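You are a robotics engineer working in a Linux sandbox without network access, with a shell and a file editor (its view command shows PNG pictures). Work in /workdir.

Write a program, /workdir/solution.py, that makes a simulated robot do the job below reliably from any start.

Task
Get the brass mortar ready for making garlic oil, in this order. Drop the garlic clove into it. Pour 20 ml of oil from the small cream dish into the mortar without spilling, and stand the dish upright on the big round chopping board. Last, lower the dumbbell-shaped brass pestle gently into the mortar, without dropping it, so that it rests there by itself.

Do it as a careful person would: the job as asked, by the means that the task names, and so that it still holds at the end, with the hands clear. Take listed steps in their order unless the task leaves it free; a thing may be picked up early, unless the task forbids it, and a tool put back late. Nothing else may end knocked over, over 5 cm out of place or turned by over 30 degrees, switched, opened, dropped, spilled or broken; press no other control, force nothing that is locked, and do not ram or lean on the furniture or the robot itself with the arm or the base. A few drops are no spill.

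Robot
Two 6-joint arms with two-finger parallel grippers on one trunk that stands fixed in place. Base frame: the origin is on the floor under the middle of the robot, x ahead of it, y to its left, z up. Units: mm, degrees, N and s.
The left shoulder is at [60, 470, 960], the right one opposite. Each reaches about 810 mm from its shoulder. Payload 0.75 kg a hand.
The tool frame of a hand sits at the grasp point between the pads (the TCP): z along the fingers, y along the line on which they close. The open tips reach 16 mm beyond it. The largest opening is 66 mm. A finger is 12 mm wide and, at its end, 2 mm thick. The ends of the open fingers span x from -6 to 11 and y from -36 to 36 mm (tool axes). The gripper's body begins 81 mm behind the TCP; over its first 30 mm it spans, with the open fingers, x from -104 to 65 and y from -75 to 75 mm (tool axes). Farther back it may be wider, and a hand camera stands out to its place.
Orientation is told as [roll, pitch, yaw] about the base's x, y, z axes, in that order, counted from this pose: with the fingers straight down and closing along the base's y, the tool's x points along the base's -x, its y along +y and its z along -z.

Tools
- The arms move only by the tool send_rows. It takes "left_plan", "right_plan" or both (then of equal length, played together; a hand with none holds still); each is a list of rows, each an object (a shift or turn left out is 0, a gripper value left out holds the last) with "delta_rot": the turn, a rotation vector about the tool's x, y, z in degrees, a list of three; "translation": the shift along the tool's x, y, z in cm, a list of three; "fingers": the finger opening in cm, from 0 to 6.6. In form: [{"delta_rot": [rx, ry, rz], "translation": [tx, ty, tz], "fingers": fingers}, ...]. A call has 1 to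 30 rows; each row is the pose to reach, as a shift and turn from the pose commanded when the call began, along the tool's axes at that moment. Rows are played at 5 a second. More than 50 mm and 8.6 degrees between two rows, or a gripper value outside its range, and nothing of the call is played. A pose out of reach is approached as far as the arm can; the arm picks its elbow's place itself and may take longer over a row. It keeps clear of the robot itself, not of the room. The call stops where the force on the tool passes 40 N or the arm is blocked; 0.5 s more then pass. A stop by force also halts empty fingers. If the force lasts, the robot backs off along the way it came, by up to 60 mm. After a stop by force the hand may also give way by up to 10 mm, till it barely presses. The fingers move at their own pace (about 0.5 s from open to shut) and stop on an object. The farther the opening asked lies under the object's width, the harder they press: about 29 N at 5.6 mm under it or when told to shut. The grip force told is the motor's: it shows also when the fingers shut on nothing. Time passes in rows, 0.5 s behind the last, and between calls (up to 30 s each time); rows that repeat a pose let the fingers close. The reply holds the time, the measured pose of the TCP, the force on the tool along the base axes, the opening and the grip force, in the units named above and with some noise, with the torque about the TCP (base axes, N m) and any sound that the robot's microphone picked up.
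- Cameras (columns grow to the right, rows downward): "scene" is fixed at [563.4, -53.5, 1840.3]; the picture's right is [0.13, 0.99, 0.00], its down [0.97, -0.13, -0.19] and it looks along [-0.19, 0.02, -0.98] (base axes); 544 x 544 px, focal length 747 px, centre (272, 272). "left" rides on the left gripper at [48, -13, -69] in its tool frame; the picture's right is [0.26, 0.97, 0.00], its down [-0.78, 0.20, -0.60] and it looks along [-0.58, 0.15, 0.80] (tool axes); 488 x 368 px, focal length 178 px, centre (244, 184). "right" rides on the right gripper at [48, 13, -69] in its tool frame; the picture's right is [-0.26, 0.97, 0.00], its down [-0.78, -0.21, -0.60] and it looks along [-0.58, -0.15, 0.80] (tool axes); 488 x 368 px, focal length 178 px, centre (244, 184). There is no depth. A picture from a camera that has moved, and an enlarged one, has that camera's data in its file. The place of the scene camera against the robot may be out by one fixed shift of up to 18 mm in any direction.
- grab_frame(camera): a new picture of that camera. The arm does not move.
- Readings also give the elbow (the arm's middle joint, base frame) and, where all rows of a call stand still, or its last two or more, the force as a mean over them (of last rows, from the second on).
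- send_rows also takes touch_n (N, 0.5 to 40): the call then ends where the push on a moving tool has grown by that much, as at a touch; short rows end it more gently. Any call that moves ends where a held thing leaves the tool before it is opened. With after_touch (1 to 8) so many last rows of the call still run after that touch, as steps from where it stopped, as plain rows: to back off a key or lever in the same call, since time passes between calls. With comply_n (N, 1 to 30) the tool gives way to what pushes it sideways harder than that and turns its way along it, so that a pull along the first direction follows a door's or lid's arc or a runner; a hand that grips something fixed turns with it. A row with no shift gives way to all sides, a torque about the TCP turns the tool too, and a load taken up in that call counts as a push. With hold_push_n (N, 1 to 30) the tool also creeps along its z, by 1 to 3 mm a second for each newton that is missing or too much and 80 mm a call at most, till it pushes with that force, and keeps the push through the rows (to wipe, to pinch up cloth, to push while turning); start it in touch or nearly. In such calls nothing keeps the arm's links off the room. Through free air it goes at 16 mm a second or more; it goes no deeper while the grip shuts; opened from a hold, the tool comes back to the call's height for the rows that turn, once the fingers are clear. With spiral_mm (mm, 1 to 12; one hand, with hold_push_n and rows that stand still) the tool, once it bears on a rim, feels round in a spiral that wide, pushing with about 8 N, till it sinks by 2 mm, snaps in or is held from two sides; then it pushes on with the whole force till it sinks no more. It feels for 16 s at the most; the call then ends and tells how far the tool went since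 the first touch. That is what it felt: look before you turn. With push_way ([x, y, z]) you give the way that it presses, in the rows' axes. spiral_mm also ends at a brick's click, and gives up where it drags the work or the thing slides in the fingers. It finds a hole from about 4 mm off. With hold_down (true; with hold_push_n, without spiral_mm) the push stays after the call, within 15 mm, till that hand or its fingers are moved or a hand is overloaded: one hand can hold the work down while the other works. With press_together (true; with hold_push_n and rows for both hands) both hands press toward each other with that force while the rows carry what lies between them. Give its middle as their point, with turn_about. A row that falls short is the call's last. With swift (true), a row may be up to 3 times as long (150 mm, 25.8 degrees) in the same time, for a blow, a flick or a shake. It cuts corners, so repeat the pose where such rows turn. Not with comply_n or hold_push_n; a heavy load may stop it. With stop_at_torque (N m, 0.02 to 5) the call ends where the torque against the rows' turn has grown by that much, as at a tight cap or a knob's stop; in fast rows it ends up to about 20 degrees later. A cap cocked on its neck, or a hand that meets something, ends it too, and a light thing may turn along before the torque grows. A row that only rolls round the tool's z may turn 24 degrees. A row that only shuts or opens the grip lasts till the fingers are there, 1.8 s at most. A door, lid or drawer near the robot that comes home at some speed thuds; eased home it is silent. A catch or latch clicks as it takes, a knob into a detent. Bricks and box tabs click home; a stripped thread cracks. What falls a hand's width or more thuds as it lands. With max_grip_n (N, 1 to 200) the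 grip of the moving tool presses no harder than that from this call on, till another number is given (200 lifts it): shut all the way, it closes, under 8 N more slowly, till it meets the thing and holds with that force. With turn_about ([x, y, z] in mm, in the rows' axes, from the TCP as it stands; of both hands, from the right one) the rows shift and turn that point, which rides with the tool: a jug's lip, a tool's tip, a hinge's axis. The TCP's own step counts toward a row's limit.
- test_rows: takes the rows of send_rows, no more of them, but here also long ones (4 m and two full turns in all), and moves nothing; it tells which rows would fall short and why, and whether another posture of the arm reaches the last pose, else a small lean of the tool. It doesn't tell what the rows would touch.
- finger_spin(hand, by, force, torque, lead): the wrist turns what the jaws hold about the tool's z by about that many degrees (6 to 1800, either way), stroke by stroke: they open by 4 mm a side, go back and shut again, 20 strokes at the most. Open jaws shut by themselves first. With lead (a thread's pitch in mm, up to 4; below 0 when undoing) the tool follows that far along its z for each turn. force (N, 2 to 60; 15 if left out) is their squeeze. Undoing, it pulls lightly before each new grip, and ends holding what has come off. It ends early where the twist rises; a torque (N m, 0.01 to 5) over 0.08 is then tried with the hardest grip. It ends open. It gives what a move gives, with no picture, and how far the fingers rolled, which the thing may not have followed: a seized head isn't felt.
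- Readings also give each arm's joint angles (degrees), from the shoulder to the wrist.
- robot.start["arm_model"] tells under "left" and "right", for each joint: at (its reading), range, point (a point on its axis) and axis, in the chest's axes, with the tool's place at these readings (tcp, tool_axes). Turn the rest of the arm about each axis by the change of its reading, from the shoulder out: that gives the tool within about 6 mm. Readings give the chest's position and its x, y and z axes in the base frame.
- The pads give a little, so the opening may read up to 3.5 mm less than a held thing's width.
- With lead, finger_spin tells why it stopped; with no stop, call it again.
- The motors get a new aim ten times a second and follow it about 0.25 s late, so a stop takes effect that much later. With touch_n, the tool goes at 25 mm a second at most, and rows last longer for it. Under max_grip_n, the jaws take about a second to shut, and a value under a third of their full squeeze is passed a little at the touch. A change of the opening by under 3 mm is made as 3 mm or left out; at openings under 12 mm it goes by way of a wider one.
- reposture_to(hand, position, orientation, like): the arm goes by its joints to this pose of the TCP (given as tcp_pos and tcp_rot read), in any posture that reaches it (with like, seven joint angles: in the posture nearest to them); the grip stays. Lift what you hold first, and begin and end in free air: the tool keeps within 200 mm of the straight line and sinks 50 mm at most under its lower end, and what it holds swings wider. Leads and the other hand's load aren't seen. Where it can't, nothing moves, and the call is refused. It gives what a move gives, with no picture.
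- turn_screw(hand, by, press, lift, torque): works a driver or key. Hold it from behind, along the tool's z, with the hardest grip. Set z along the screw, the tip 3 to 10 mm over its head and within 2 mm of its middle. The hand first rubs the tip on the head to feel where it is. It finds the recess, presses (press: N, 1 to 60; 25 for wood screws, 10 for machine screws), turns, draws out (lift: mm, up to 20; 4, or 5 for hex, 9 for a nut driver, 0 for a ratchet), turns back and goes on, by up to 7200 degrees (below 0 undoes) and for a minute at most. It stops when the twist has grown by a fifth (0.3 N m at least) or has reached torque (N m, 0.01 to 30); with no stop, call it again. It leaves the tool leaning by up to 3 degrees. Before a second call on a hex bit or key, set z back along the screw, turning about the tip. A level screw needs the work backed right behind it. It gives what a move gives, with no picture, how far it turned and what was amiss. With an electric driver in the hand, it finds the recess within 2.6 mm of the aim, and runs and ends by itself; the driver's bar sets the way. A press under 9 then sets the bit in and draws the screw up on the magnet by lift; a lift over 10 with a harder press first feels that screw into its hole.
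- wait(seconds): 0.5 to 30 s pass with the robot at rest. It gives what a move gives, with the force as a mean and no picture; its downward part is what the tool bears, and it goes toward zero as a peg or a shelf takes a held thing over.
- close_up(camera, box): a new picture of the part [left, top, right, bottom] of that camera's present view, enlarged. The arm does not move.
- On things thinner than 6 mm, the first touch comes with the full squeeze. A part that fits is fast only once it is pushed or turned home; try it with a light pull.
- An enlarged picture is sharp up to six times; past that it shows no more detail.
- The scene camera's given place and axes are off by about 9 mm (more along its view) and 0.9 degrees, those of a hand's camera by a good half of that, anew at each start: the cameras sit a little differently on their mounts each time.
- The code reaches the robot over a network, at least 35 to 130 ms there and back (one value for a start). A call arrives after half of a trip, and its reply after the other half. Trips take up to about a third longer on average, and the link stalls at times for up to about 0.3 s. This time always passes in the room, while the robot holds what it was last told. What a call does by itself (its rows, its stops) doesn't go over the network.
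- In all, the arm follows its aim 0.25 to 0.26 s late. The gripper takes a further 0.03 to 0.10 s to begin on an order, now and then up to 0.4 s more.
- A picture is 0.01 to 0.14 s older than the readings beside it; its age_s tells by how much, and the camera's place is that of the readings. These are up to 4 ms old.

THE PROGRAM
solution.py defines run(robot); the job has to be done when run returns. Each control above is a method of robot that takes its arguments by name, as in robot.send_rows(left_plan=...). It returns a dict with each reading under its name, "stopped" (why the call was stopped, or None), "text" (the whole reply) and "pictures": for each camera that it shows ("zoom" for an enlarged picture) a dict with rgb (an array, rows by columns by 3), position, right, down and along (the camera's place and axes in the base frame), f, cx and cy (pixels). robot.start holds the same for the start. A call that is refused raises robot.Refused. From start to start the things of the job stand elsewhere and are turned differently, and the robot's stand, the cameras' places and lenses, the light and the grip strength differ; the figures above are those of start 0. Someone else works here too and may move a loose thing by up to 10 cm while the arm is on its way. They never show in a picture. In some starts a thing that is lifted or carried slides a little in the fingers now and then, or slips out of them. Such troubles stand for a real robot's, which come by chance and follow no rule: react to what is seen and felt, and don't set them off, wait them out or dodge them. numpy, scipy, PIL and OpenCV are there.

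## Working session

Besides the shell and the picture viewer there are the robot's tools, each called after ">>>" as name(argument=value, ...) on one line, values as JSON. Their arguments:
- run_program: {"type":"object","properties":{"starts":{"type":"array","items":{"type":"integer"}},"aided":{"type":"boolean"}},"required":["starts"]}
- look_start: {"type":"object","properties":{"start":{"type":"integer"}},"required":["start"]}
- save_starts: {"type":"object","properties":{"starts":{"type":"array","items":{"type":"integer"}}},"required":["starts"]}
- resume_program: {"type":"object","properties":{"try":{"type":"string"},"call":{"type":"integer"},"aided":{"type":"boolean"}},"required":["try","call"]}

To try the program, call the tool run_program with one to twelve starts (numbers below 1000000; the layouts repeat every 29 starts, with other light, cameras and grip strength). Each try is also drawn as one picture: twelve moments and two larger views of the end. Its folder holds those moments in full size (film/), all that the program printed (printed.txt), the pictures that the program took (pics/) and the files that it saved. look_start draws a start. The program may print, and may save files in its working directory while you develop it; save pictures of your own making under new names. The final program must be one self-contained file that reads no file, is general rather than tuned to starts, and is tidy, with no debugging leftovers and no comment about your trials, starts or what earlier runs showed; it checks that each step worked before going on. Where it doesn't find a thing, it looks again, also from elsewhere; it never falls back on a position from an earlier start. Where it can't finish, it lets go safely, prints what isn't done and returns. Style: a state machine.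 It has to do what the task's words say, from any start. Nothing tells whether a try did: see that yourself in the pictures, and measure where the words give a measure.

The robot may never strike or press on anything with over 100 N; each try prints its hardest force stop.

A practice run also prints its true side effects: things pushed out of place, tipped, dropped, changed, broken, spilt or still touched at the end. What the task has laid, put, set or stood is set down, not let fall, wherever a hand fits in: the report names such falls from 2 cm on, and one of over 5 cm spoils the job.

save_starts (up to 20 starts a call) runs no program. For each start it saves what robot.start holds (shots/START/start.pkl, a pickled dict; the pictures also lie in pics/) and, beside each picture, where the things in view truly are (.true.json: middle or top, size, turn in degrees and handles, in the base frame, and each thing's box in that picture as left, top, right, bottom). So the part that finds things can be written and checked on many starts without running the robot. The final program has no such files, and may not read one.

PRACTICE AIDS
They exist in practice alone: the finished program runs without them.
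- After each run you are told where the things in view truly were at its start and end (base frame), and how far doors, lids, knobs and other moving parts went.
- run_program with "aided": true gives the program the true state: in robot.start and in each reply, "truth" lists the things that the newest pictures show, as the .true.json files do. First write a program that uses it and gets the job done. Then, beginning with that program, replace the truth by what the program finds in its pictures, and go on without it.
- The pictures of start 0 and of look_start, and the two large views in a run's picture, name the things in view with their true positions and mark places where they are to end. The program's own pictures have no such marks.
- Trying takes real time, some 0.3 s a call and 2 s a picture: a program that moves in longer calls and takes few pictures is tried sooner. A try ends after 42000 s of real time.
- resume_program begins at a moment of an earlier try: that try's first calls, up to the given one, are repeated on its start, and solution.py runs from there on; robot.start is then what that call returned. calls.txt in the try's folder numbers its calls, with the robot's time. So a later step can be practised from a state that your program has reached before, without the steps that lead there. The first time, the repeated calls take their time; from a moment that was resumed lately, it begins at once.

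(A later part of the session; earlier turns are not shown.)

View /workdir/dev/m0.png

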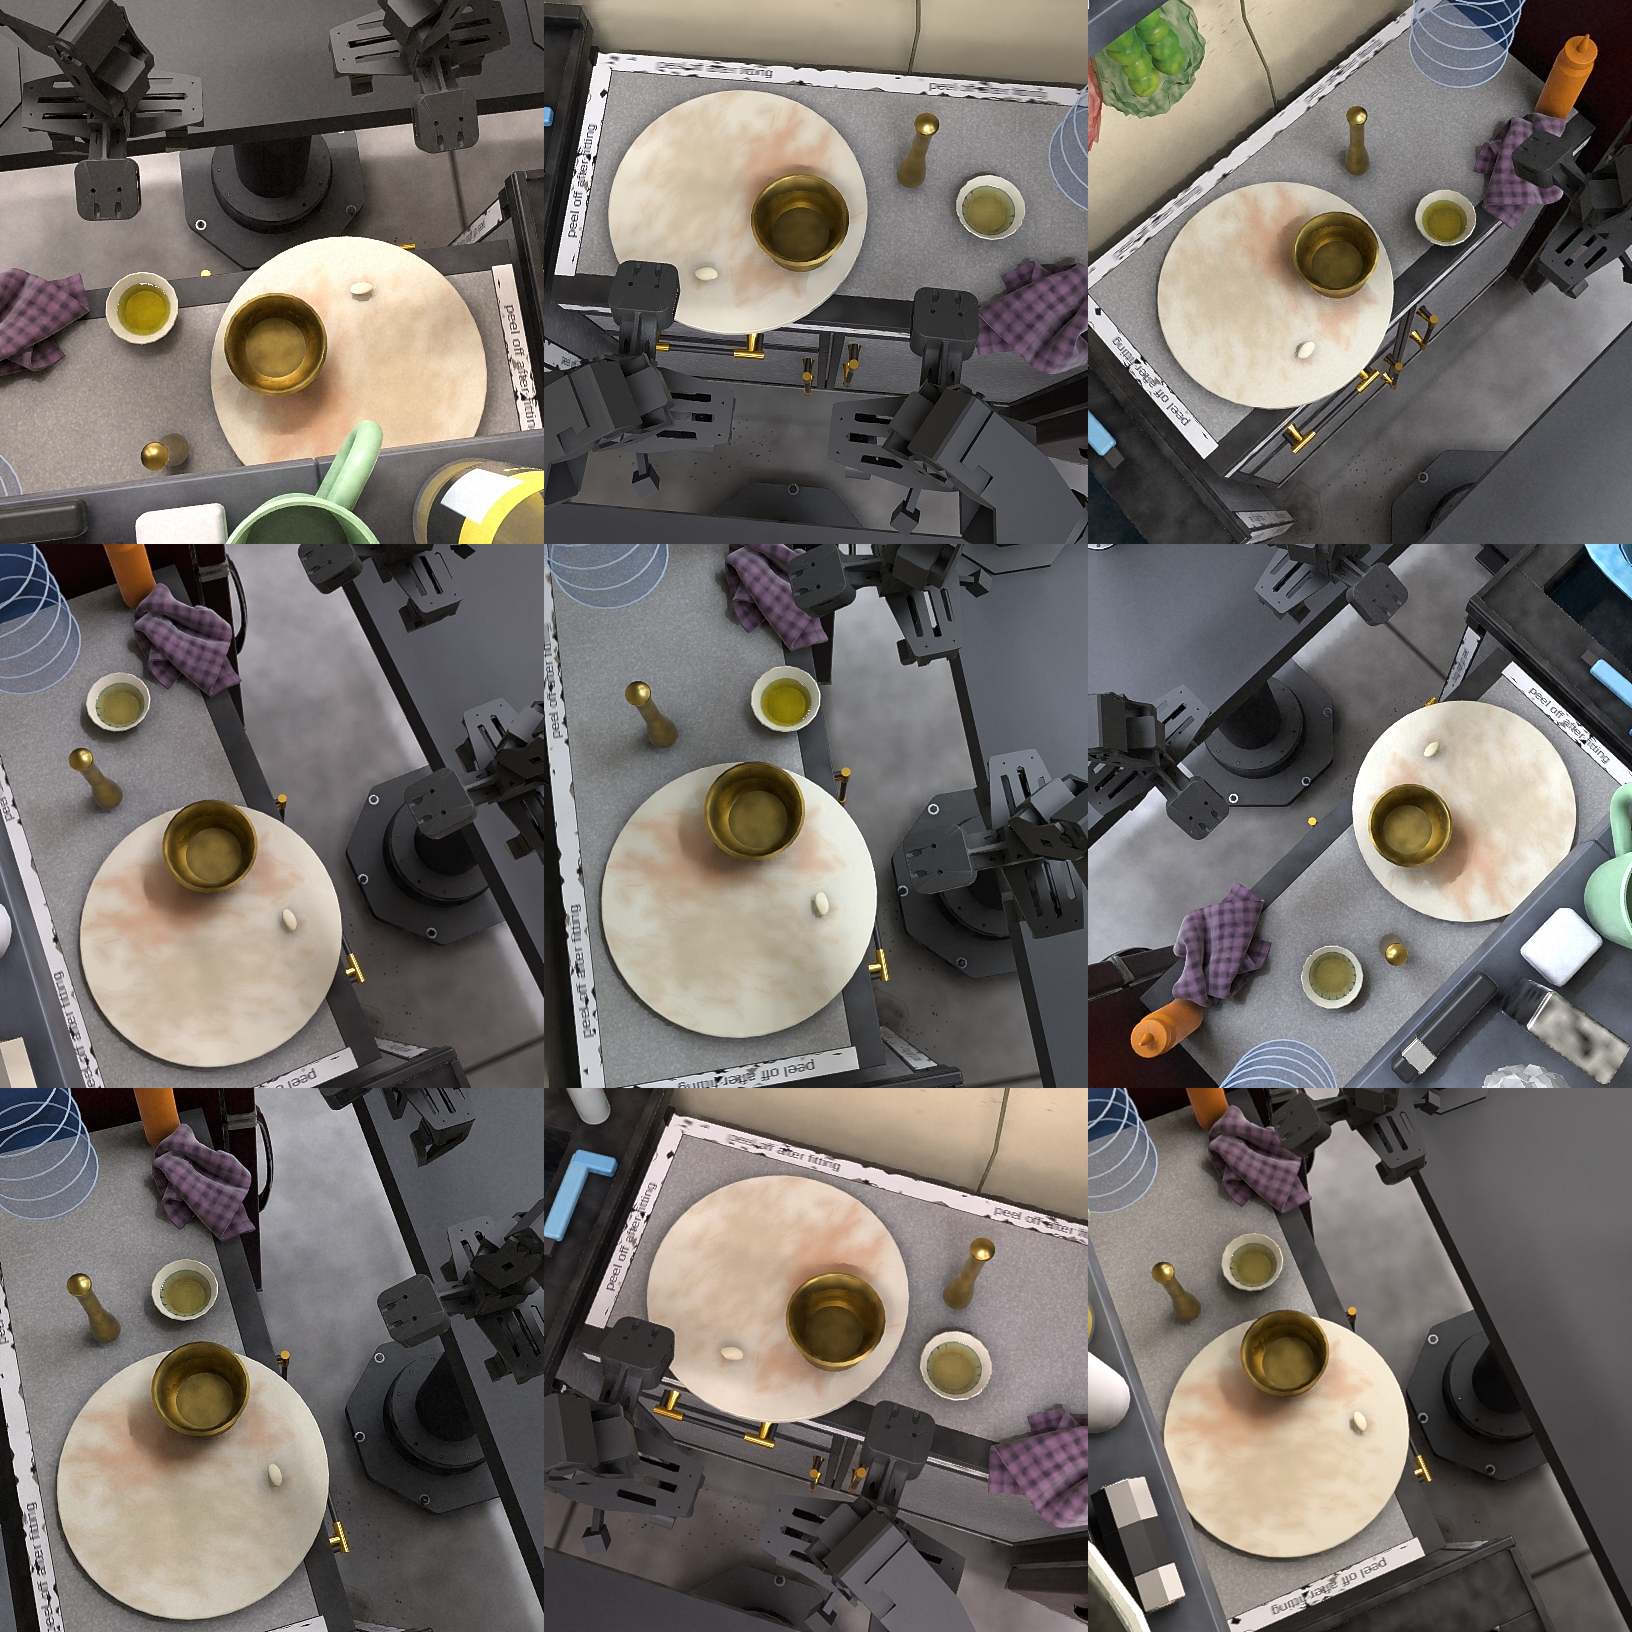

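View /workdir/dev/m1.png

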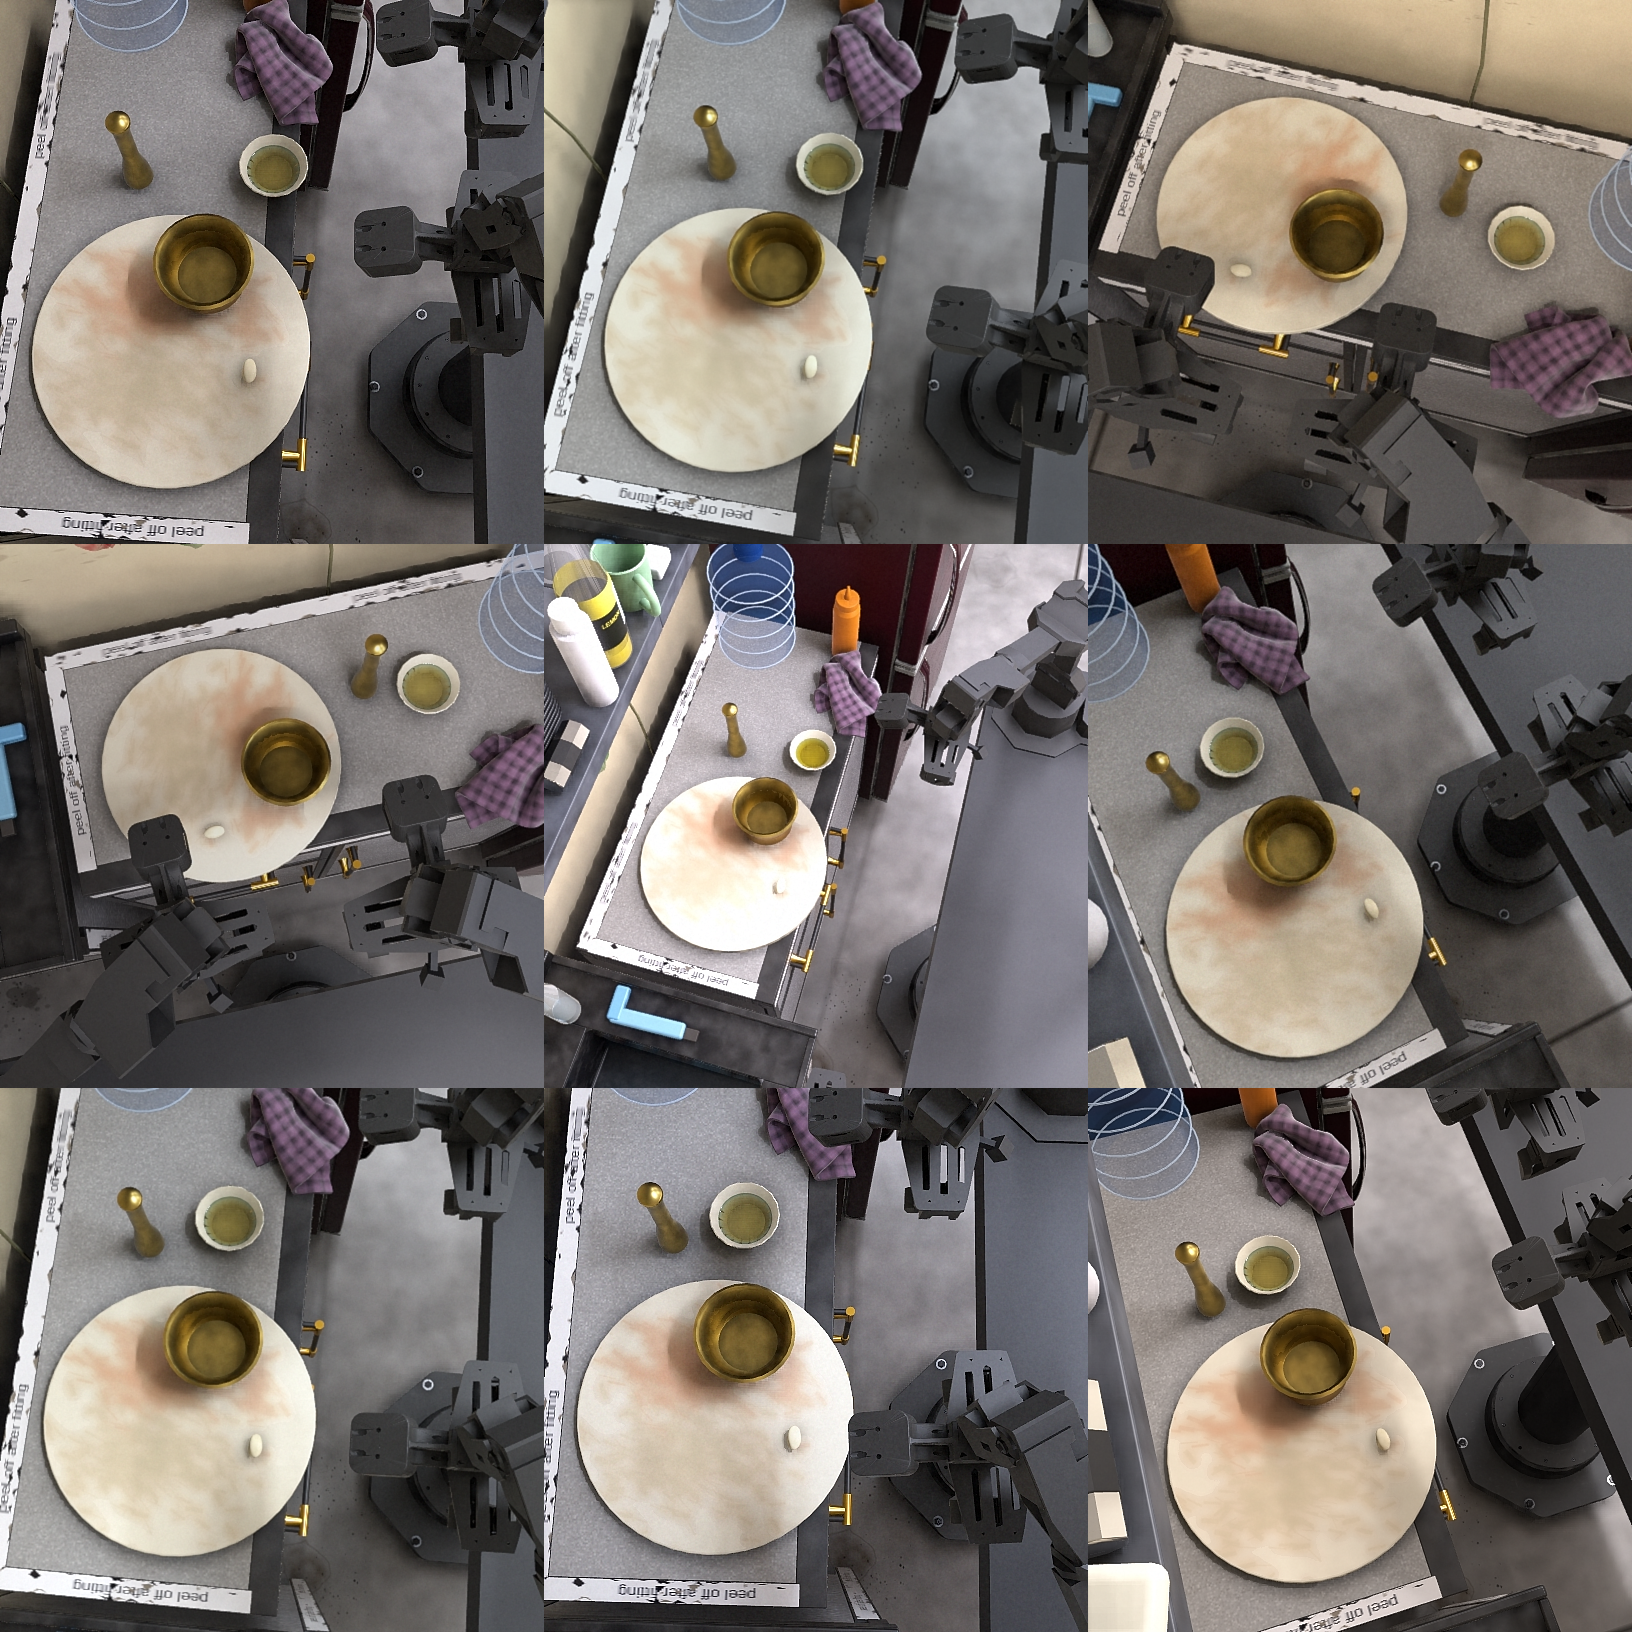

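```bash
cd /workdir; python3 - <<'E'
import json,pickle
import numpy as np
from PIL import Image
import cv2
tiles=[]
for i in range(40):
    t={o['name']:o for o in json.load(open(f'shots/{i}/pics/000_scene.true.json'))['things']}
    s=pickle.load(open(f'shots/{i}/start.pkl','rb'))
    m=np.array(t['brass mortar']['centre'])
    print(i,m[:2],'dish',(np.array(t['oil dish']['centre'])-m)[:2],t['oil dish']['yaw'],t['oil dish']['size'],'clove',(np.array(t['garlic clove']['centre'])-m)[:2],'pestle',(np.array(t['pestle']['centre'])-m)[:2],'board',(np.array(t['chopping board']['centre'])-m)[:2], s['pictures']['scene']['position'], s['pictures']['left']['f'])
    b=t['oil dish']['box']; cx=(b[0]+b[2])/2; cy=(b[1]+b[3])/2
    im=cv2.getRectSubPix(s['pictures']['scene']['rgb'],(90,90),(cx,cy))
    im=cv2.resize(im,(200,200),interpolation=cv2.INTER_CUBIC)
    cv2.putText(im,str(i),(2,16),0,0.6,(255,255,0),2)
    tiles.append(im)
Image.fromarray(np.vstack([np.hstack(tiles[r*8:r*8+8]) for r in range(5)])).save('dev/dishes.png')
E
```

```text
0 [495. -55.] dish [ -72. -164.] -95.0 [94.0, 94.0, 34.0] clove [-62. 120.] pestle [ 110. -145.] board [40. 90.] [ 563.4  -53.5 1840.3] 177.7
1 [545.  -5.] dish [  61. -252.] 73.0 [94.0, 94.0, 34.0] clove [-62. 120.] pestle [ 110. -145.] board [40. 90.] [ 237.9  -48.3 1835.2] 177.7
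2 [545. -55.] dish [ -58. -173.] -161.0 [94.0, 94.0, 34.0] clove [-62. 120.] pestle [ 110. -145.] board [40. 90.] [ 279.8  148.4 1901.7] 177.7
3 [545.  -5.] dish [  49. -268.] 174.0 [94.0, 94.0, 34.0] clove [-62. 120.] pestle [ 110. -145.] board [40. 90.] [ 550.9  213.6 1834.7] 177.7
4 [495. -55.] dish [ -62. -158.] -10.0 [94.0, 94.0, 34.0] clove [-62. 120.] pestle [ 110. -145.] board [40. 90.] [ 462.2  160.8 1826.1] 177.7
5 [545.  -5.] dish [  77. -240.] 177.0 [94.0, 94.0, 34.0] clove [-62. 120.] pestle [ 110. -145.] board [40. 90.] [ 581.2 -126.2 1862.1] 177.7
6 [545.  45.] dish [ -11. -164.] 103.0 [94.0, 94.0, 34.0] clove [-62. 120.] pestle [ 110. -145.] board [40. 90.] [ 547.1  310.4 1808.5] 177.7
7 [545.  -5.] dish [   5. -164.] -179.0 [94.0, 94.0, 34.0] clove [-62. 120.] pestle [ 110. -145.] board [40. 90.] [ 247.3  -66.1 1802.8] 177.7
8 [495. -55.] dish [  -7. -168.] -105.0 [94.0, 94.0, 34.0] clove [-62. 120.] pestle [ 110. -145.] board [40. 90.] [ 503.7  199.8 1919.7] 177.7
9 [545.  -5.] dish [ -76. -161.] -92.0 [94.0, 94.0, 34.0] clove [-62. 120.] pestle [ 110. -145.] board [40. 90.] [ 448.8  257.  1813.2] 177.7
10 [545.  -5.] dish [ -42. -164.] 5.0 [94.0, 94.0, 34.0] clove [-62. 120.] pestle [ 110. -145.] board [40. 90.] [ 427.5  233.1 1817. ] 177.7
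11 [545.  -5.] dish [  74. -246.] -19.0 [94.0, 94.0, 34.0] clove [-62. 120.] pestle [ 110. -145.] board [40. 90.] [ 257.4  -84.7 1844. ] 177.7
12 [495. -55.] dish [  85. -234.] -171.0 [94.0, 94.0, 34.0] clove [-62. 120.] pestle [ 110. -145.] board [40. 90.] [ 276.2   -7.3 1857.3] 177.7
13 [545. -55.] dish [ -44. -172.] 83.0 [94.0, 94.0, 34.0] clove [-62. 120.] pestle [ 110. -145.] board [40. 90.] [ 335.   477.8 2205.2] 177.7
14 [545.  -5.] dish [  19. -179.] -176.0 [94.0, 94.0, 34.0] clove [-62. 120.] pestle [ 110. -145.] board [40. 90.] [ 566.7  211.7 1819. ] 177.7
15 [545. -55.] dish [   2. -183.] 85.0 [94.0, 94.0, 34.0] clove [-62. 120.] pestle [ 110. -145.] board [40. 90.] [ 450.3  126.6 1826.7] 177.7
16 [495. -55.] dish [  13. -173.] 72.0 [94.0, 94.0, 34.0] clove [-62. 120.] pestle [ 110. -145.] board [40. 90.] [ 416.2  118.5 1829.7] 177.7
17 [545.  -5.] dish [  18. -169.] -11.0 [94.0, 94.0, 34.0] clove [-62. 120.] pestle [ 110. -145.] board [40. 90.] [ 561.6  304.2 1790.4] 177.7
18 [545.  -5.] dish [ -32. -160.] -170.0 [94.0, 94.0, 34.0] clove [-62. 120.] pestle [ 110. -145.] board [40. 90.] [ 512.1  245.6 1816.8] 177.7
19 [545.  -5.] dish [  -9. -171.] -89.0 [94.0, 94.0, 34.0] clove [-62. 120.] pestle [ 110. -145.] board [40. 90.] [ 318.1   46.7 1827.2] 177.7
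20 [545.  -5.] dish [ -18. -170.] -118.0 [94.0, 94.0, 34.0] clove [-62. 120.] pestle [ 110. -145.] board [40. 90.] [ 265.2  382.9 2107.7] 177.7
21 [545.  -5.] dish [ -25. -179.] 95.0 [94.0, 94.0, 34.0] clove [-62. 120.] pestle [ 110. -145.] board [40. 90.] [ 420.6  130.3 1834.7] 177.7
22 [545. -55.] dish [ -27. -156.] -168.0 [94.0, 94.0, 34.0] clove [-62. 120.] pestle [ 110. -145.] board [40. 90.] [ 605.7  252.3 1901.4] 177.7
23 [545.  -5.] dish [ -35. -176.] 7.0 [94.0, 94.0, 34.0] clove [-62. 120.] pestle [ 110. -145.] board [40. 90.] [ 540.1  208.3 1821.8] 177.7
24 [ 445. -105.] dish [ -25. -170.] 104.0 [94.0, 94.0, 34.0] clove [-62. 120.] pestle [ 110. -145.] board [40. 90.] [ 323.9  190.8 1931.3] 177.7
25 [ 445. -105.] dish [ -27. -173.] 72.0 [94.0, 94.0, 34.0] clove [-62. 120.] pestle [ 110. -145.] board [40. 90.] [ 331.1  201.1 1932.4] 177.7
26 [545.  -5.] dish [ -38. -166.] 30.0 [94.0, 94.0, 34.0] clove [-62. 120.] pestle [ 110. -145.] board [40. 90.] [ 295.8  421.3 2100.8] 177.7
27 [545.  -5.] dish [   4. -166.] 97.0 [94.0, 94.0, 34.0] clove [-62. 120.] pestle [ 110. -145.] board [40. 90.] [ 532.   -25.7 1847.2] 177.7
28 [545.  -5.] dish [  67. -239.] -170.0 [94.0, 94.0, 34.0] clove [-62. 120.] pestle [ 110. -145.] board [40. 90.] [ 289.1  -13.7 1845.2] 177.7
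29 [495. -55.] dish [ -72. -164.] -95.0 [94.0, 94.0, 34.0] clove [-62. 120.] pestle [ 110. -145.] board [40. 90.] [ 313.9  245.3 2156.5] 177.7
30 [545.  -5.] dish [  61. -252.] 73.0 [94.0, 94.0, 34.0] clove [-62. 120.] pestle [ 110. -145.] board [40. 90.] [ 628.5  225.5 1827.7] 177.7
31 [545. -55.] dish [ -58. -173.] -161.0 [94.0, 94.0, 34.0] clove [-62. 120.] pestle [ 110. -145.] board [40. 90.] [ 346.   227.9 2153.5] 177.7
32 [545.  -5.] dish [  49. -268.] 174.0 [94.0, 94.0, 34.0] clove [-62. 120.] pestle [ 110. -145.] board [40. 90.] [ 329.9  201.5 1821.2] 177.7
33 [495. -55.] dish [ -62. -158.] -10.0 [94.0, 94.0, 34.0] clove [-62. 120.] pestle [ 110. -145.] board [40. 90.] [ 557.2  214.6 1899.2] 177.7
34 [545.  -5.] dish [  77. -240.] 177.0 [94.0, 94.0, 34.0] clove [-62. 120.] pestle [ 110. -145.] board [40. 90.] [ 319.9  180.1 1828.5] 177.7
35 [545.  45.] dish [ -11. -164.] 104.0 [94.0, 94.0, 34.0] clove [-62. 120.] pestle [ 110. -145.] board [40. 90.] [ 556.    48.1 1846.6] 177.7
36 [545.  -5.] dish [   5. -164.] -179.0 [94.0, 94.0, 34.0] clove [-62. 120.] pestle [ 110. -145.] board [40. 90.] [ 494.1  260.9 1812.8] 177.7
37 [495. -55.] dish [  -7. -168.] -105.0 [94.0, 94.0, 34.0] clove [-62. 120.] pestle [ 110. -145.] board [40. 90.] [ 141.2   -5.  1782.2] 177.7
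38 [545.  -5.] dish [ -76. -161.] -92.0 [94.0, 94.0, 34.0] clove [-62. 120.] pestle [ 110. -145.] board [40. 90.] [ 601.6  272.  1802.9] 177.7
39 [545.  -5.] dish [ -42. -164.] 5.0 [94.0, 94.0, 34.0] clove [-62. 120.] pestle [ 110. -145.] board [40. 90.] [ 528.3  271.1 1807.9] 177.7
```

View /workdir/dev/dishes.png

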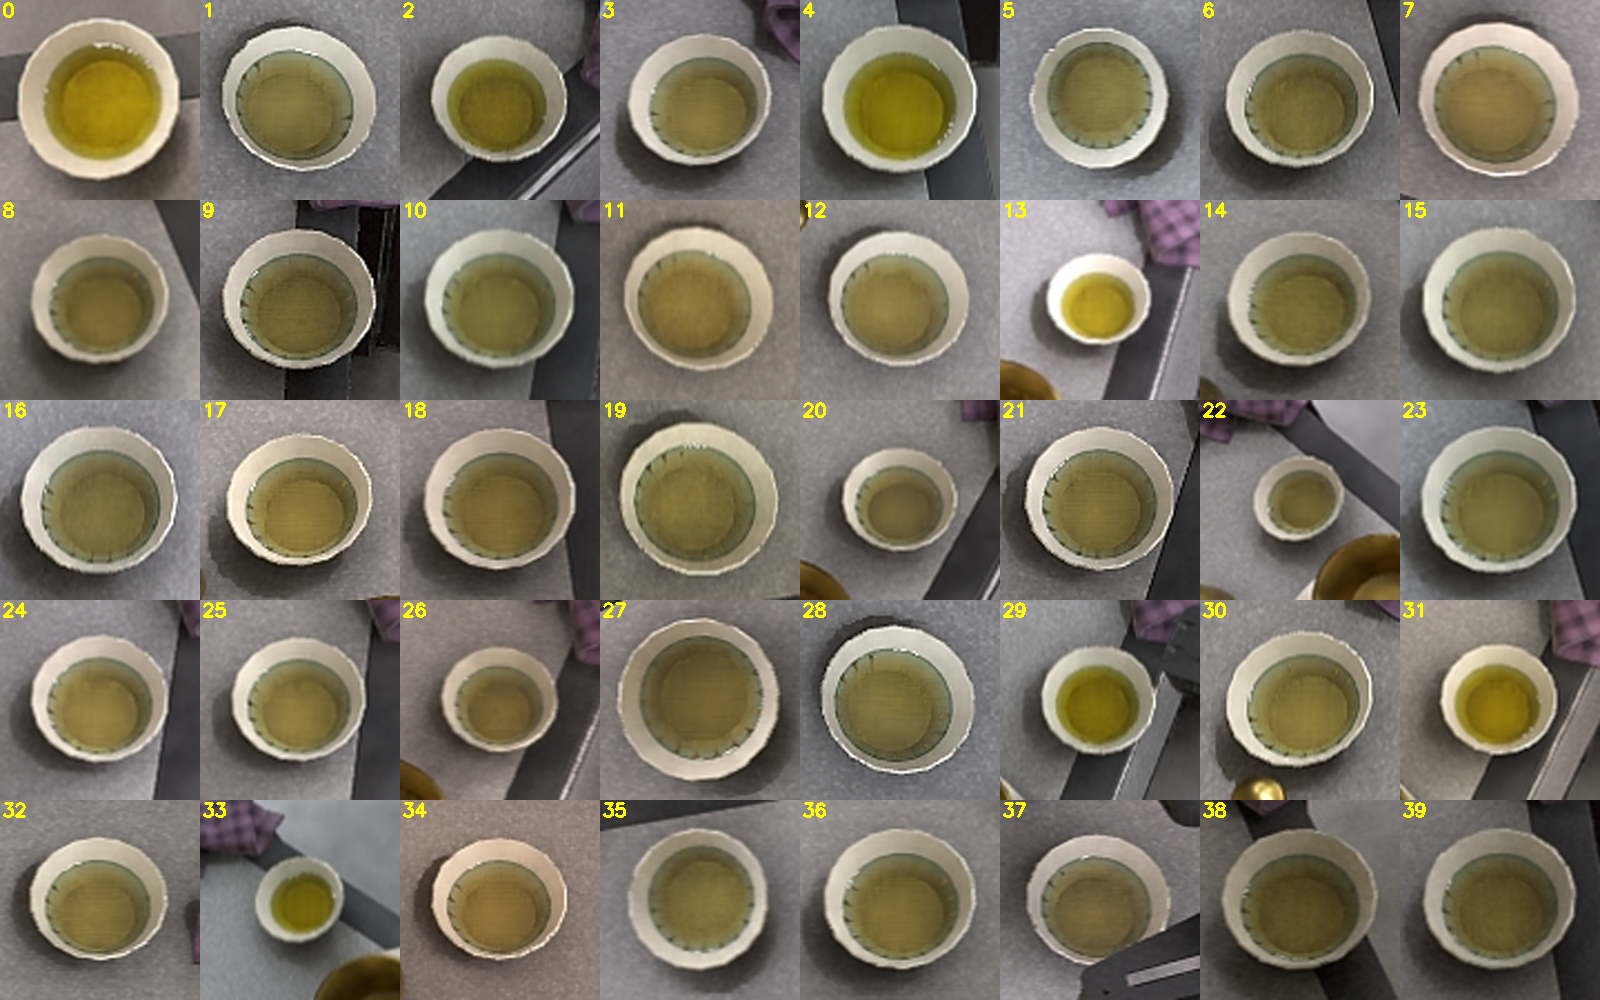

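```bash
cd /workdir; cat > dev/lib0.py <<'E'
import math, pickle, time
import numpy as np
import cv2
from scipy.spatial.transform import Rotation as Rot
R0=np.diag([-1.,1.,-1.])
def unit(v):
    v=np.asarray(v,float); return v/np.linalg.norm(v)
def rpy2R(r): return Rot.from_euler('xyz',r,degrees=True).as_matrix()@R0
def R2rpy(R): return Rot.from_matrix(R@R0).as_euler('xyz',degrees=True)
def rv(v): return Rot.from_rotvec(np.asarray(v,float),degrees=True).as_matrix()
def logR(R): return Rot.from_matrix(R).as_rotvec(degrees=True)
def lean_R(az,lean,roll=0):
    return rv([0,0,az])@rv([0,-lean,0])@R0@rv([0,0,roll])
class Rec:
    def __init__(s,robot):
        s.r=robot; s.last=robot.start; s.log=[('start',{},robot.start)]; s.st=dict(robot.start)
    def call(s,name,**k):
        o=getattr(s.r,name)(**k); s.log.append((name,k,o)); s.last=o
        s.st.update({a:b for a,b in o.items() if a not in('pictures',)})
        return o
    def pose(s,h): return np.array(s.st[h+'_tcp_pos']),rpy2R(s.st[h+'_tcp_rot'])
    def move(s,h,p,R,step=35,astep=7,fingers=None,**k):
        p0,Rm=s.pose(h)
        d=Rm.T@(np.asarray(p,float)-p0); w=logR(Rm.T@R)
        n=max(1,int(math.ceil(max(np.linalg.norm(d)/step,np.linalg.norm(w)/astep))))
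        n=min(n,30)
        rows=[{'translation':list(map(float,d*i/n/10)),'delta_rot':list(map(float,w*i/n))} for i in range(1,n+1)]
        if fingers is not None:
            for r in rows: r['fingers']=fingers/10
        o=s.call('send_rows',**{h+'_plan':rows},**k)
        p1,R1=s.pose(h)
        print('move',h,np.round(p,1),'err',np.round(p1-p,1),np.round(logR(R1@R.T),1),'F',s.st[h+'_contact_force'],'T',s.st[h+'_wrist_torque'],'q',s.st[h+'_joint angles'],'op',s.st[h+'_opening'],s.st[h+'_gripper_force'],o['stopped'],'t',s.st['time'])
        return o
    def save(s,n='log.pkl'): pickle.dump(s.log,open(n,'wb'))
def project(pic,P):
    d=np.asarray(P,float)-pic['position']
    z=d@pic['along']
    return np.stack([pic['cx']+pic['f']*(d@pic['right'])/z,pic['cy']+pic['f']*(d@pic['down'])/z],-1)
E
cat dev/lib0.py > solution.py; cat >> solution.py <<'E'
def run(robot):
    r=Rec(robot)
    try:
        print(robot.start['truth'])
        T={o['name']:o for o in robot.start['truth']} if isinstance(robot.start['truth'],list) else {o['name']:o for o in robot.start['truth']['things']}
        sc=robot.start['pictures']['scene']
        for n,h in(('oil dish',48),('brass mortar',65),('pestle',60),('garlic clove',45)):
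            u,v=project(sc,T[n]['centre'])
            o=r.call('close_up',camera='scene',box=[int(u-h),int(v-h),int(u+h),int(v+h)])
            z=o['pictures']['zoom']; print(n,{k:(v if k!='rgb' else v.shape) for k,v in z.items()})
        print(o['text']); print(o.keys())
        d=np.array(T['oil dish']['centre']); m=np.array(T['brass mortar']['centre']); pe=np.array(T['pestle']['centre'])
        az=math.degrees(math.atan2(d[1]+470,d[0]-60))
        p=np.array([d[0]-20,d[1],1060.])
        o=r.move('right',p,lean_R(az,0)); print(o['text']); print(o['pictures'].keys())
        r.move('right',p,lean_R(az,0))
        r.call('grab_frame',camera='right')
        p[2]=960
        r.move('right',p,lean_R(az,0)); r.move('right',p,lean_R(az,0))
        o=r.call('grab_frame',camera='right'); pic=o['pictures']['right']
        u,v=project(pic,d); h=75
        o=r.call('close_up',camera='right',box=[int(u-h),int(max(0,v-h)),int(u+h),int(v+h)])
        z=o['pictures']['zoom']; print({k:(v if k!='rgb' else v.shape) for k,v in z.items()})
        r.move('right',p,lean_R(az,0),fingers=0)
        r.call('grab_frame',camera='right')
        r.call('grab_frame',camera='scene')
        p=np.array([d[0]-80,d[1]-50,960.])
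        r.move('right',p,lean_R(az,45),fingers=66)
        o=r.call('grab_frame',camera='right')
        p=np.array([m[0]-50,m[1]-50,1040.])
        r.move('right',p-[60,60,0],lean_R(45,25))
        r.move('right',p,lean_R(45,25));r.move('right',p,lean_R(45,25))
        o=r.call('grab_frame',camera='right')
        r.call('grab_frame',camera='scene')
        o=r.call('wait',seconds=1); print(o['text'])
        o=r.call('test_rows',right_plan=[{'translation':[-30,0,0]}]); print(o['text'],o.keys())
    finally:
        r.save()
E
```

```text
(no output)
```

>>> run_program(starts=[0], aided=true)

```text
start 0: the program ran to its end; ended at 13 s after 23 calls; force stops 0; side effects: none; picture: runs/003_start0/film.png
truly, at the start (base frame, mm): garlic clove middle [433.0, 65.0, 874.0], turned -88.0 degrees; brass mortar middle [495.0, -55.0, 905.0], turned -90.0 degrees; oil dish middle [423.0, -219.0, 867.0], turned -95.0 degrees; chopping board middle [535.0, 35.0, 858.0], turned -90.0 degrees; pestle middle [605.0, -200.0, 934.0], turned -90.0 degrees; dish rag middle [429.0, -396.0, 868.0], its own corners [[469.0, -329.0, 854.0], [434.0, -416.0, 853.0], [364.0, -448.0, 826.0], [360.0, -304.0, 844.0]], 32% lying open; chilli squeeze bottle middle [455.0, -498.0, 955.0], turned -90.0 degrees; bag clip middle [611.0, -200.0, 1473.0], turned -90.0 degrees
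truly, at the end (base frame, mm): garlic clove middle [433.0, 65.0, 874.0], turned -88.0 degrees; brass mortar middle [495.0, -55.0, 905.0], turned -90.0 degrees; oil dish middle [423.0, -219.0, 867.0], turned -95.0 degrees; chopping board middle [535.0, 35.0, 858.0], turned -90.0 degrees; pestle middle [605.0, -200.0, 934.0], turned -90.0 degrees; dish rag middle [429.0, -396.0, 868.0], its own corners [[469.0, -329.0, 854.0], [434.0, -416.0, 853.0], [364.0, -448.0, 826.0], [360.0, -304.0, 844.0]], 32% lying open; carrier bag middle [796.0, -20.0, 1236.0], turned -90.0 degrees; cabinet drawer middle [499.0, 83.0, 688.0], slid to 0.0 (shut 0.0, open 260.0); carrier bag middle [806.0, 53.0, 1229.0], turned -77.0 degrees; water jug middle [645.0, -472.0, 1015.0], turned -90.0 degrees
truly, parts that move: cabinet drawer slides from 0 (shut) to 260 (open) mm: 0 at the start, 0 to 0 on the way, 0 at the end
e t 2.5
move right [ 403. -219.  960.] err [-0.6 -1.4  0.4] [-0.2  0.2  0.3] F [1.3, 0.7, 5.8] T [-0.08, 0.3, -0.05] q [36.1, 14.8, 0.0, 89.6, 0.0, 75.9, 1.0] op 66.0 0.1 None t 3.7
move right [ 403. -219.  960.] err [-0.1 -1.1 -1. ] [ 0.   0.  -0.1] F [0.1, 0.3, 5.0] T [-0.25, 0.28, 0.08] q [36.1, 14.9, 0.0, 89.8, 0.0, 75.4, 1.4] op 66.0 0.1 None t 4.4
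{'position': array([ 357.2, -236.8, 1027.5]), 'right': array([-0.3391,  0.9408,  0.0025]), 'down': array([0.7554, 0.2708, 0.5967]), 'along': array([ 0.5607,  0.2042, -0.8025]), 'f': 436.0, 'cx': 261.2, 'cy': 291.9, 'age_s': 0.049, 'rgb': (368, 488, 3)}
move right [ 403. -219.  960.] err [ 0.  -0.5 -2.7] [-0.2  0.1  0. ] F [-2.7, -1.5, 2.5] T [-0.25, 0.18, 0.05] q [36.2, 15.1, 0.0, 89.8, -0.1, 75.4, 1.5] op 0.0 20.3 None t 5.8
move right [ 343. -269.  960.] err [ 0.6  2.1 -5.3] [-0.3  0.9 -0.3] F [10.3, 6.1, -0.1] T [-0.14, 0.29, -0.05] q [36.3, -18.9, 0.0, 142.2, -5.2, 12.7, 6.5] op 65.7 0.0 None t 7.9
move right [ 385. -165. 1040.] err [-3.7 -4.3  2.6] [ 0.4 -1.2 -0.1] F [-8.9, -8.1, -5.5] T [0.08, -0.18, -0.02] q [42.9, -0.9, 0.0, 98.3, 0.4, 56.5, -2.3] op 65.7 0.0 None t 9.3
move right [ 445. -105. 1040.] err [-0.5  1.1  0.8] [-0.6  0.5  0.1] F [-12.8, -12.5, -6.3] T [0.11, -0.26, -0.02] q [43.4, 17.9, 0.0, 72.9, 0.7, 65.0, -1.9] op 65.7 0.1 None t 10.4
move right [ 445. -105. 1040.] err [ 1.4  3.7 -0.3] [-0.   0.1  0. ] F [5.0, 6.1, 5.7] T [-0.32, 0.23, -0.04] q [43.4, 18.2, 0.0, 72.9, 0.9, 64.1, -1.9] op 65.7 0.0 None t 11.2
time: 12.8
left_tcp_pos: [273.2, 97.5, 1148.3]
left_tcp_rot: [0.4, 0.5, -0.1]
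left_contact_force: [-1.7, 2.4, -2.3]
left_mean force: [-2.01, 3.15, -2.87]
left_wrist_torque: [-0.13, -0.14, 0.03]
left_opening: 66.0
left_gripper_force: 0.0
left_joint angles: [60.1, 20.3, 0.0, 44.6, 0.3, 115.8, 60.1]
left_elbow: [140.1, 331.2, 1221.1]
right_tcp_pos: [446.5, -101.3, 1039.2]
right_tcp_rot: [0.1, -24.9, 45.0]
right_contact_force: [4.1, 5.6, 5.3]
right_mean force: [4.51, 5.56, 6.07]
right_wrist_torque: [-0.33, 0.21, 0.02]
right_opening: 65.7
right_gripper_force: 0.0
right_joint angles: [43.4, 18.2, 0.0, 73.0, 0.9, 64.0, -1.9]
right_elbow: [168.9, -366.9, 1226.1]
chest position: [-0.1, -0.0, 960.1]
chest axes: [[1.0, 0.0, 0.0], [0.0, 1.0, 0.0], [0.0, 0.0, 1.0]]
right hand would fall short: row 1 (row 1: the arm is stretched; short by 214.0 mm and 0.0 degrees; no clear posture reaches the last pose from here) dict_keys(['stopped', 'text', 'right hand would fall short', 'truth', 'pictures'])
```

```bash
cd /workdir; ls -R runs/003_start0 | head -80; cut -c1-700 runs/003_start0/printed.txt | head -50; cat runs/003_start0/calls.txt | cut -c1-200
```

```text
runs/003_start0:
calls.txt
film
film.png
log.pkl
pics
printed.txt
solution.py

runs/003_start0/film:
00_0s.png
01_0s.png
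02_6s.png
03_6s.png
04_6s.png
05_6s.png
06_11s.png
07_11s.png
08_11s.png
09_11s.png
10_13s.png
11_13s.png

runs/003_start0/pics:
000_left.json
000_left.png
000_right.json
000_right.png
000_scene.json
000_scene.png
001_zoom.json
001_zoom.png
002_zoom.json
002_zoom.png
003_zoom.json
003_zoom.png
004_zoom.json
004_zoom.png
007_right.json
007_right.png
010_right.json
010_right.png
011_zoom.json
011_zoom.png
014_right.json
014_right.png
015_scene.json
015_scene.png
017_right.json
017_right.png
022_right.json
022_right.png
023_scene.json
023_scene.png
[{'name': 'garlic clove', 'centre': [433.0, 65.0, 874.0], 'size': [32.0, 19.0, 17.0], 'yaw': -88.0, 'tilt': 17, 'foot_top_z': [863.0, 885.0]}, {'name': 'brass mortar', 'centre': [495.0, -55.0, 905.0], 'size': [124.0, 118.0, 77.0], 'yaw': -90.0, 'tilt': 0, 'foot_top_z': [866.0, 943.0]}, {'name': 'oil dish', 'centre': [423.0, -219.0, 867.0], 'size': [94.0, 94.0, 34.0], 'yaw': -95.0, 'tilt': 0, 'foot_top_z': [850.0, 884.0]}, {'name': 'chopping board', 'centre': [535.0, 35.0, 858.0], 'size': [356.0, 356.0, 16.0], 'yaw': -90.0, 'tilt': 0, 'foot_top_z': [850.0, 867.0]}, {'name': 'pestle', 'centre': [605.0, -200.0, 934.0], 'size': [41.0, 41.0, 168.0], 'yaw': -90.0, 'tilt': 0, 'foot_top_z': [850.0, 
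oil dish {'position': array([ 563.4,  -53.5, 1840.3]), 'right': array([0.1278, 0.9918, 0.    ]), 'down': array([ 0.9735, -0.1254, -0.1913]), 'along': array([-0.1898,  0.0244, -0.9815]), 'f': 4234.8, 'cx': 1065.3, 'cy': -28.3, 'age_s': 0.03, 'rgb': (544, 544, 3)}
brass mortar {'position': array([ 563.4,  -53.5, 1840.3]), 'right': array([0.1278, 0.9918, 0.    ]), 'down': array([ 0.9735, -0.1254, -0.1913]), 'along': array([-0.1898,  0.0244, -0.9815]), 'f': 3127.2, 'cx': 309.7, 'cy': -104.6, 'age_s': 0.047, 'rgb': (544, 544, 3)}
pestle {'position': array([ 563.4,  -53.5, 1840.3]), 'right': array([0.1278, 0.9918, 0.    ]), 'down': array([ 0.9735, -0.1254, -0.1913]), 'along': array([-0.1898,  0.0244, -0.9815]), 'f': 3387.8, 'cx': 816.0, 'cy': -621.1, 'age_s': 0.03, 'rgb': (544, 544, 3)}
garlic clove {'position': array([ 563.4,  -53.5, 1840.3]), 'right': array([0.1278, 0.9918, 0.    ]), 'down': array([ 0.9735, -0.1254, -0.1913]), 'along': array([-0.1898,  0.0244, -0.9815]), 'f': 4517.1, 'cx': -193.4, 'cy': 78.6, 'age_s': 0.037, 'rgb': (544, 544, 3)}
6.04 times; it has an f, cx and cy of its own
dict_keys(['stopped', 'text', '6.04 times; it has an f, cx and cy of its own', 'truth', 'pictures'])
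move right [ 403. -219. 1060.] err [-0.9 -0.1  6.6] [ 0.7 -0.6 -0.2] F [2.0, 1.4, 6.9] T [-0.29, 0.24, 0.0] q [36.2, 12.4, 0.0, 72.7, 0.2, 94.1, 1.7] op 66.0 0.1 None t 1.7
time: 1.7
left_tcp_pos: [273.1, 97.3, 1148.0]
left_tcp_rot: [0.4, 0.5, -0.1]
left_contact_force: [-4.0, 5.5, -7.7]
left_wrist_torque: [-0.24, -0.26, 0.04]
left_opening: 66.0
left_gripper_force: 0.2
left_joint angles: [60.1, 20.2, 0.0, 44.7, 0.3, 115.7, 60.1]
left_elbow: [140.0, 331.9, 1220.9]
right_tcp_pos: [402.1, -219.1, 1066.6]
right_tcp_rot: [0.2, -0.9, 34.5]
right_contact_force: [2.0, 1.4, 6.9]
right_wrist_torque: [-0.29, 0.24, 0.0]
right_opening: 66.0
right_gripper_force: 0.1
right_joint angles: [36.2, 12.4, 0.0, 72.7, 0.2, 94.1, 1.7]
right_elbow: [159.1, -397.9, 1240.1]
right joints allow a turn about the tool's z of: [170.0, -170.0]
chest position: [-0.1, -0.0, 960.1]
chest axes: [[1.0, 0.0, 0.0], [0.0, 1.0, 0.0], [0.0, 0.0, 1.0]]
dict_keys([])
move right [ 403. -219. 1060.] err [ 0.8  0.7 -0.1] [ 0.2  0.1 -0.1] F [-2.1, -0.5, 1.9] T [0.1, -0.18, -0.04] q [36.1, 13.3, 0.0, 72.7, 0.2, 94.0, 1.5] op 66.0 0.0 None t 2.5
move right [ 403. -219.  960.] err [-0.6 -1.4  0.4] [-0.2  0.2  0.3] F [1.3, 0.7, 5.8] T [-0.08, 0.3, -0.05] q [36.1, 14.8, 0.0, 89.6, 0.0, 75.9, 1.0] op 66.0 0.1 None t 3.7
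move right [ 403. -219.  960.] err [-0.1 -1.1 -1. ] [ 0.   0.  -0.1] F [0.1, 0.3, 5.0] T [-0.25, 0.28, 0.08] q [36.1, 14.9, 0.0, 89.8, 0.0, 75.4, 1.4] op 66.0 0.1 None t 4.4
{'position': array([ 357.2, -236.8, 1027.5]), 'right': array([-0.3391,  0.9408,  0.0025]), 'down': array([0.7554, 0.2708, 0.5967]), 'along': array([ 0.5607,  0.2042, -0.8025]), 'f': 436.0, 'cx': 261.2, 'cy': 291.9, 'age_s': 0.049, 'rgb': (368, 488, 3)}
move right [ 403. -219.  960.] err [ 0.  -0.5 -2.7] [-0.2  0.1  0. ] F [-2.7, -1.5, 2.5] T [-0.25, 0.18, 0.05] q [36.2, 15.1, 0.0, 89.8, -0.1, 75.4, 1.5] op 0.0 20.3 None t 5.8
move right [ 343. -269.  960.] err [ 0.6  2.1 -5.3] [-0.3  0.9 -0.3] F [10.3, 6.1, -0.1] T [-0.14, 0.29, -0.05] q [36.3, -18.9, 0.0, 142.2, -5.2, 12.7, 6.5] op 65.7 0.0 None t 7.9
move right [ 385. -165. 1040.] err [-3.7 -4.3  2.6] [ 0.4 -1.2 -0.1] F [-8.9, -8.1, -5.5] T [0.08, -0.18, -0.02] q [42.9, -0.9, 0.0, 98.3, 0.4, 56.5, -2.3] op 65.7 0.0 None t 9.3
move right [ 445. -105. 1040.] err [-0.5  1.1  0.8] [-0.6  0.5  0.1] F [-12.8, -12.5, -6.3] T [0.11, -0.26, -0.02] q [43.4, 17.9, 0.0, 72.9, 0.7, 65.0, -1.9] op 65.7 0.1 None t 10.4
move right [ 445. -105. 1040.] err [ 1.4  3.7 -0.3] [-0.   0.1  0. ] F [5.0, 6.1, 5.7] T [-0.32, 0.23, -0.04] q [43.4, 18.2, 0.0, 72.9, 0.9, 64.1, -1.9] op 65.7 0.0 None t 11.2
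time: 12.8
left_tcp_pos: [273.2, 97.5, 1148.3]
left_tcp_rot: [0.4, 0.5, -0.1]
left_contact_force: [-1.7, 2.4, -2.3]
left_mean force: [-2.01, 3.15, -2.87]
left_wrist_torque: [-0.13, -0.14, 0.03]
left_opening: 66.0
left_gripper_force: 0.0
left_joint angles: [60.1, 20.3, 0.0, 44.6, 0.3, 115.8, 60.1]
left_elbow: [140.1, 331.2, 1221.1]
right_tcp_pos: [446.5, -101.3, 1039.2]
right_tcp_rot: [0.1, -24.9, 45.0]
1 0.0 s close_up
2 0.1 s close_up
3 0.1 s close_up
4 0.2 s close_up
5 1.7 s send_rows
6 2.5 s send_rows
7 2.5 s grab_frame
8 3.7 s send_rows
9 4.4 s send_rows
10 4.5 s grab_frame
11 4.5 s close_up
12 5.8 s send_rows
13 5.8 s grab_frame
14 5.8 s grab_frame
15 7.9 s send_rows
16 7.9 s grab_frame
17 9.3 s send_rows
18 10.4 s send_rows
19 11.2 s send_rows
20 11.2 s grab_frame
21 11.2 s grab_frame
22 12.8 s wait
23 12.8 s test_rows
```

View /workdir/runs/003_start0/film.png

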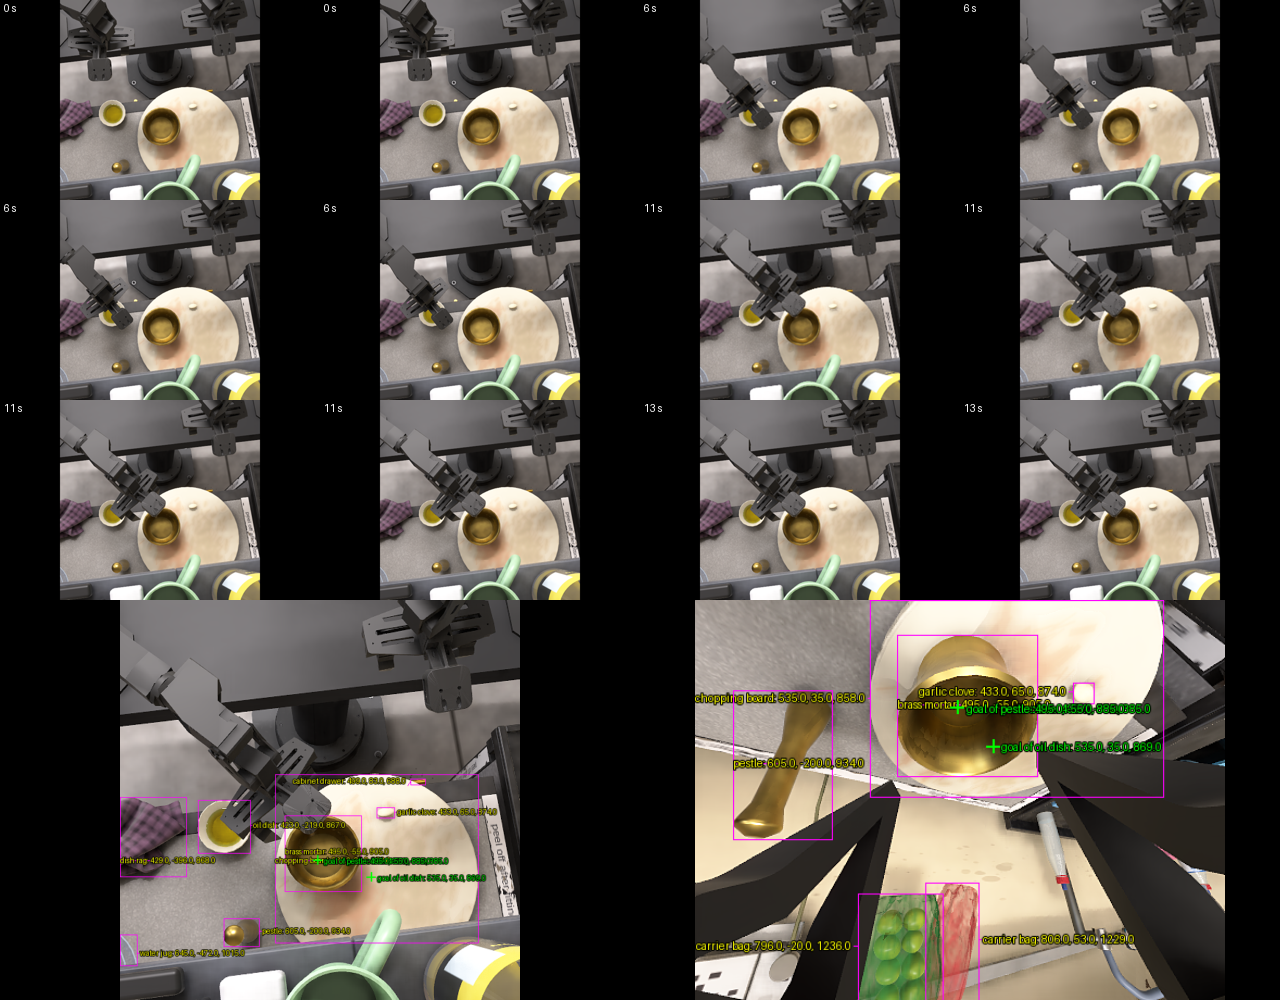

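```bash
cd /workdir; cat > dev/mont.py <<'E'
import sys
from PIL import Image, ImageDraw
import os
def mont(files,out,cols=3,scale=1):
    ims=[Image.open(f).convert('RGB') for f in files]
    ims=[i.resize((int(i.width*scale),int(i.height*scale)),Image.LANCZOS) for i in ims]
    rows=[list(range(k,min(k+cols,len(ims)))) for k in range(0,len(ims),cols)]
    w=max(i.width for i in ims); H=[max(ims[j].height for j in r) for r in rows]
    m=Image.new('RGB',(w*cols,sum(H))); y=0
    for r,h in zip(rows,H):
        for c,j in enumerate(r):
            m.paste(ims[j],(c*w,y)); ImageDraw.Draw(m).text((c*w+3,y+3),os.path.basename(files[j])[:-4],fill=(255,0,255))
        y+=h
    m.save(out)
if __name__=='__main__':
    d=sys.argv[1]; cols=int(sys.argv[2]); sc=float(sys.argv[3])
    import glob
    fs=[]
    for a in sys.argv[4:]:
        fs+=sorted(glob.glob(f'{d}/pics/{int(a):03d}_*.png')) if a.isdigit() else sorted(glob.glob(f'{d}/{a}'))
    mont(fs,'/workdir/dev/m.png',cols,sc)
E
python3 dev/mont.py runs/003_start0 3 1 1 2 4 7 10 11 14 17 22
```

```text
(no output)
```

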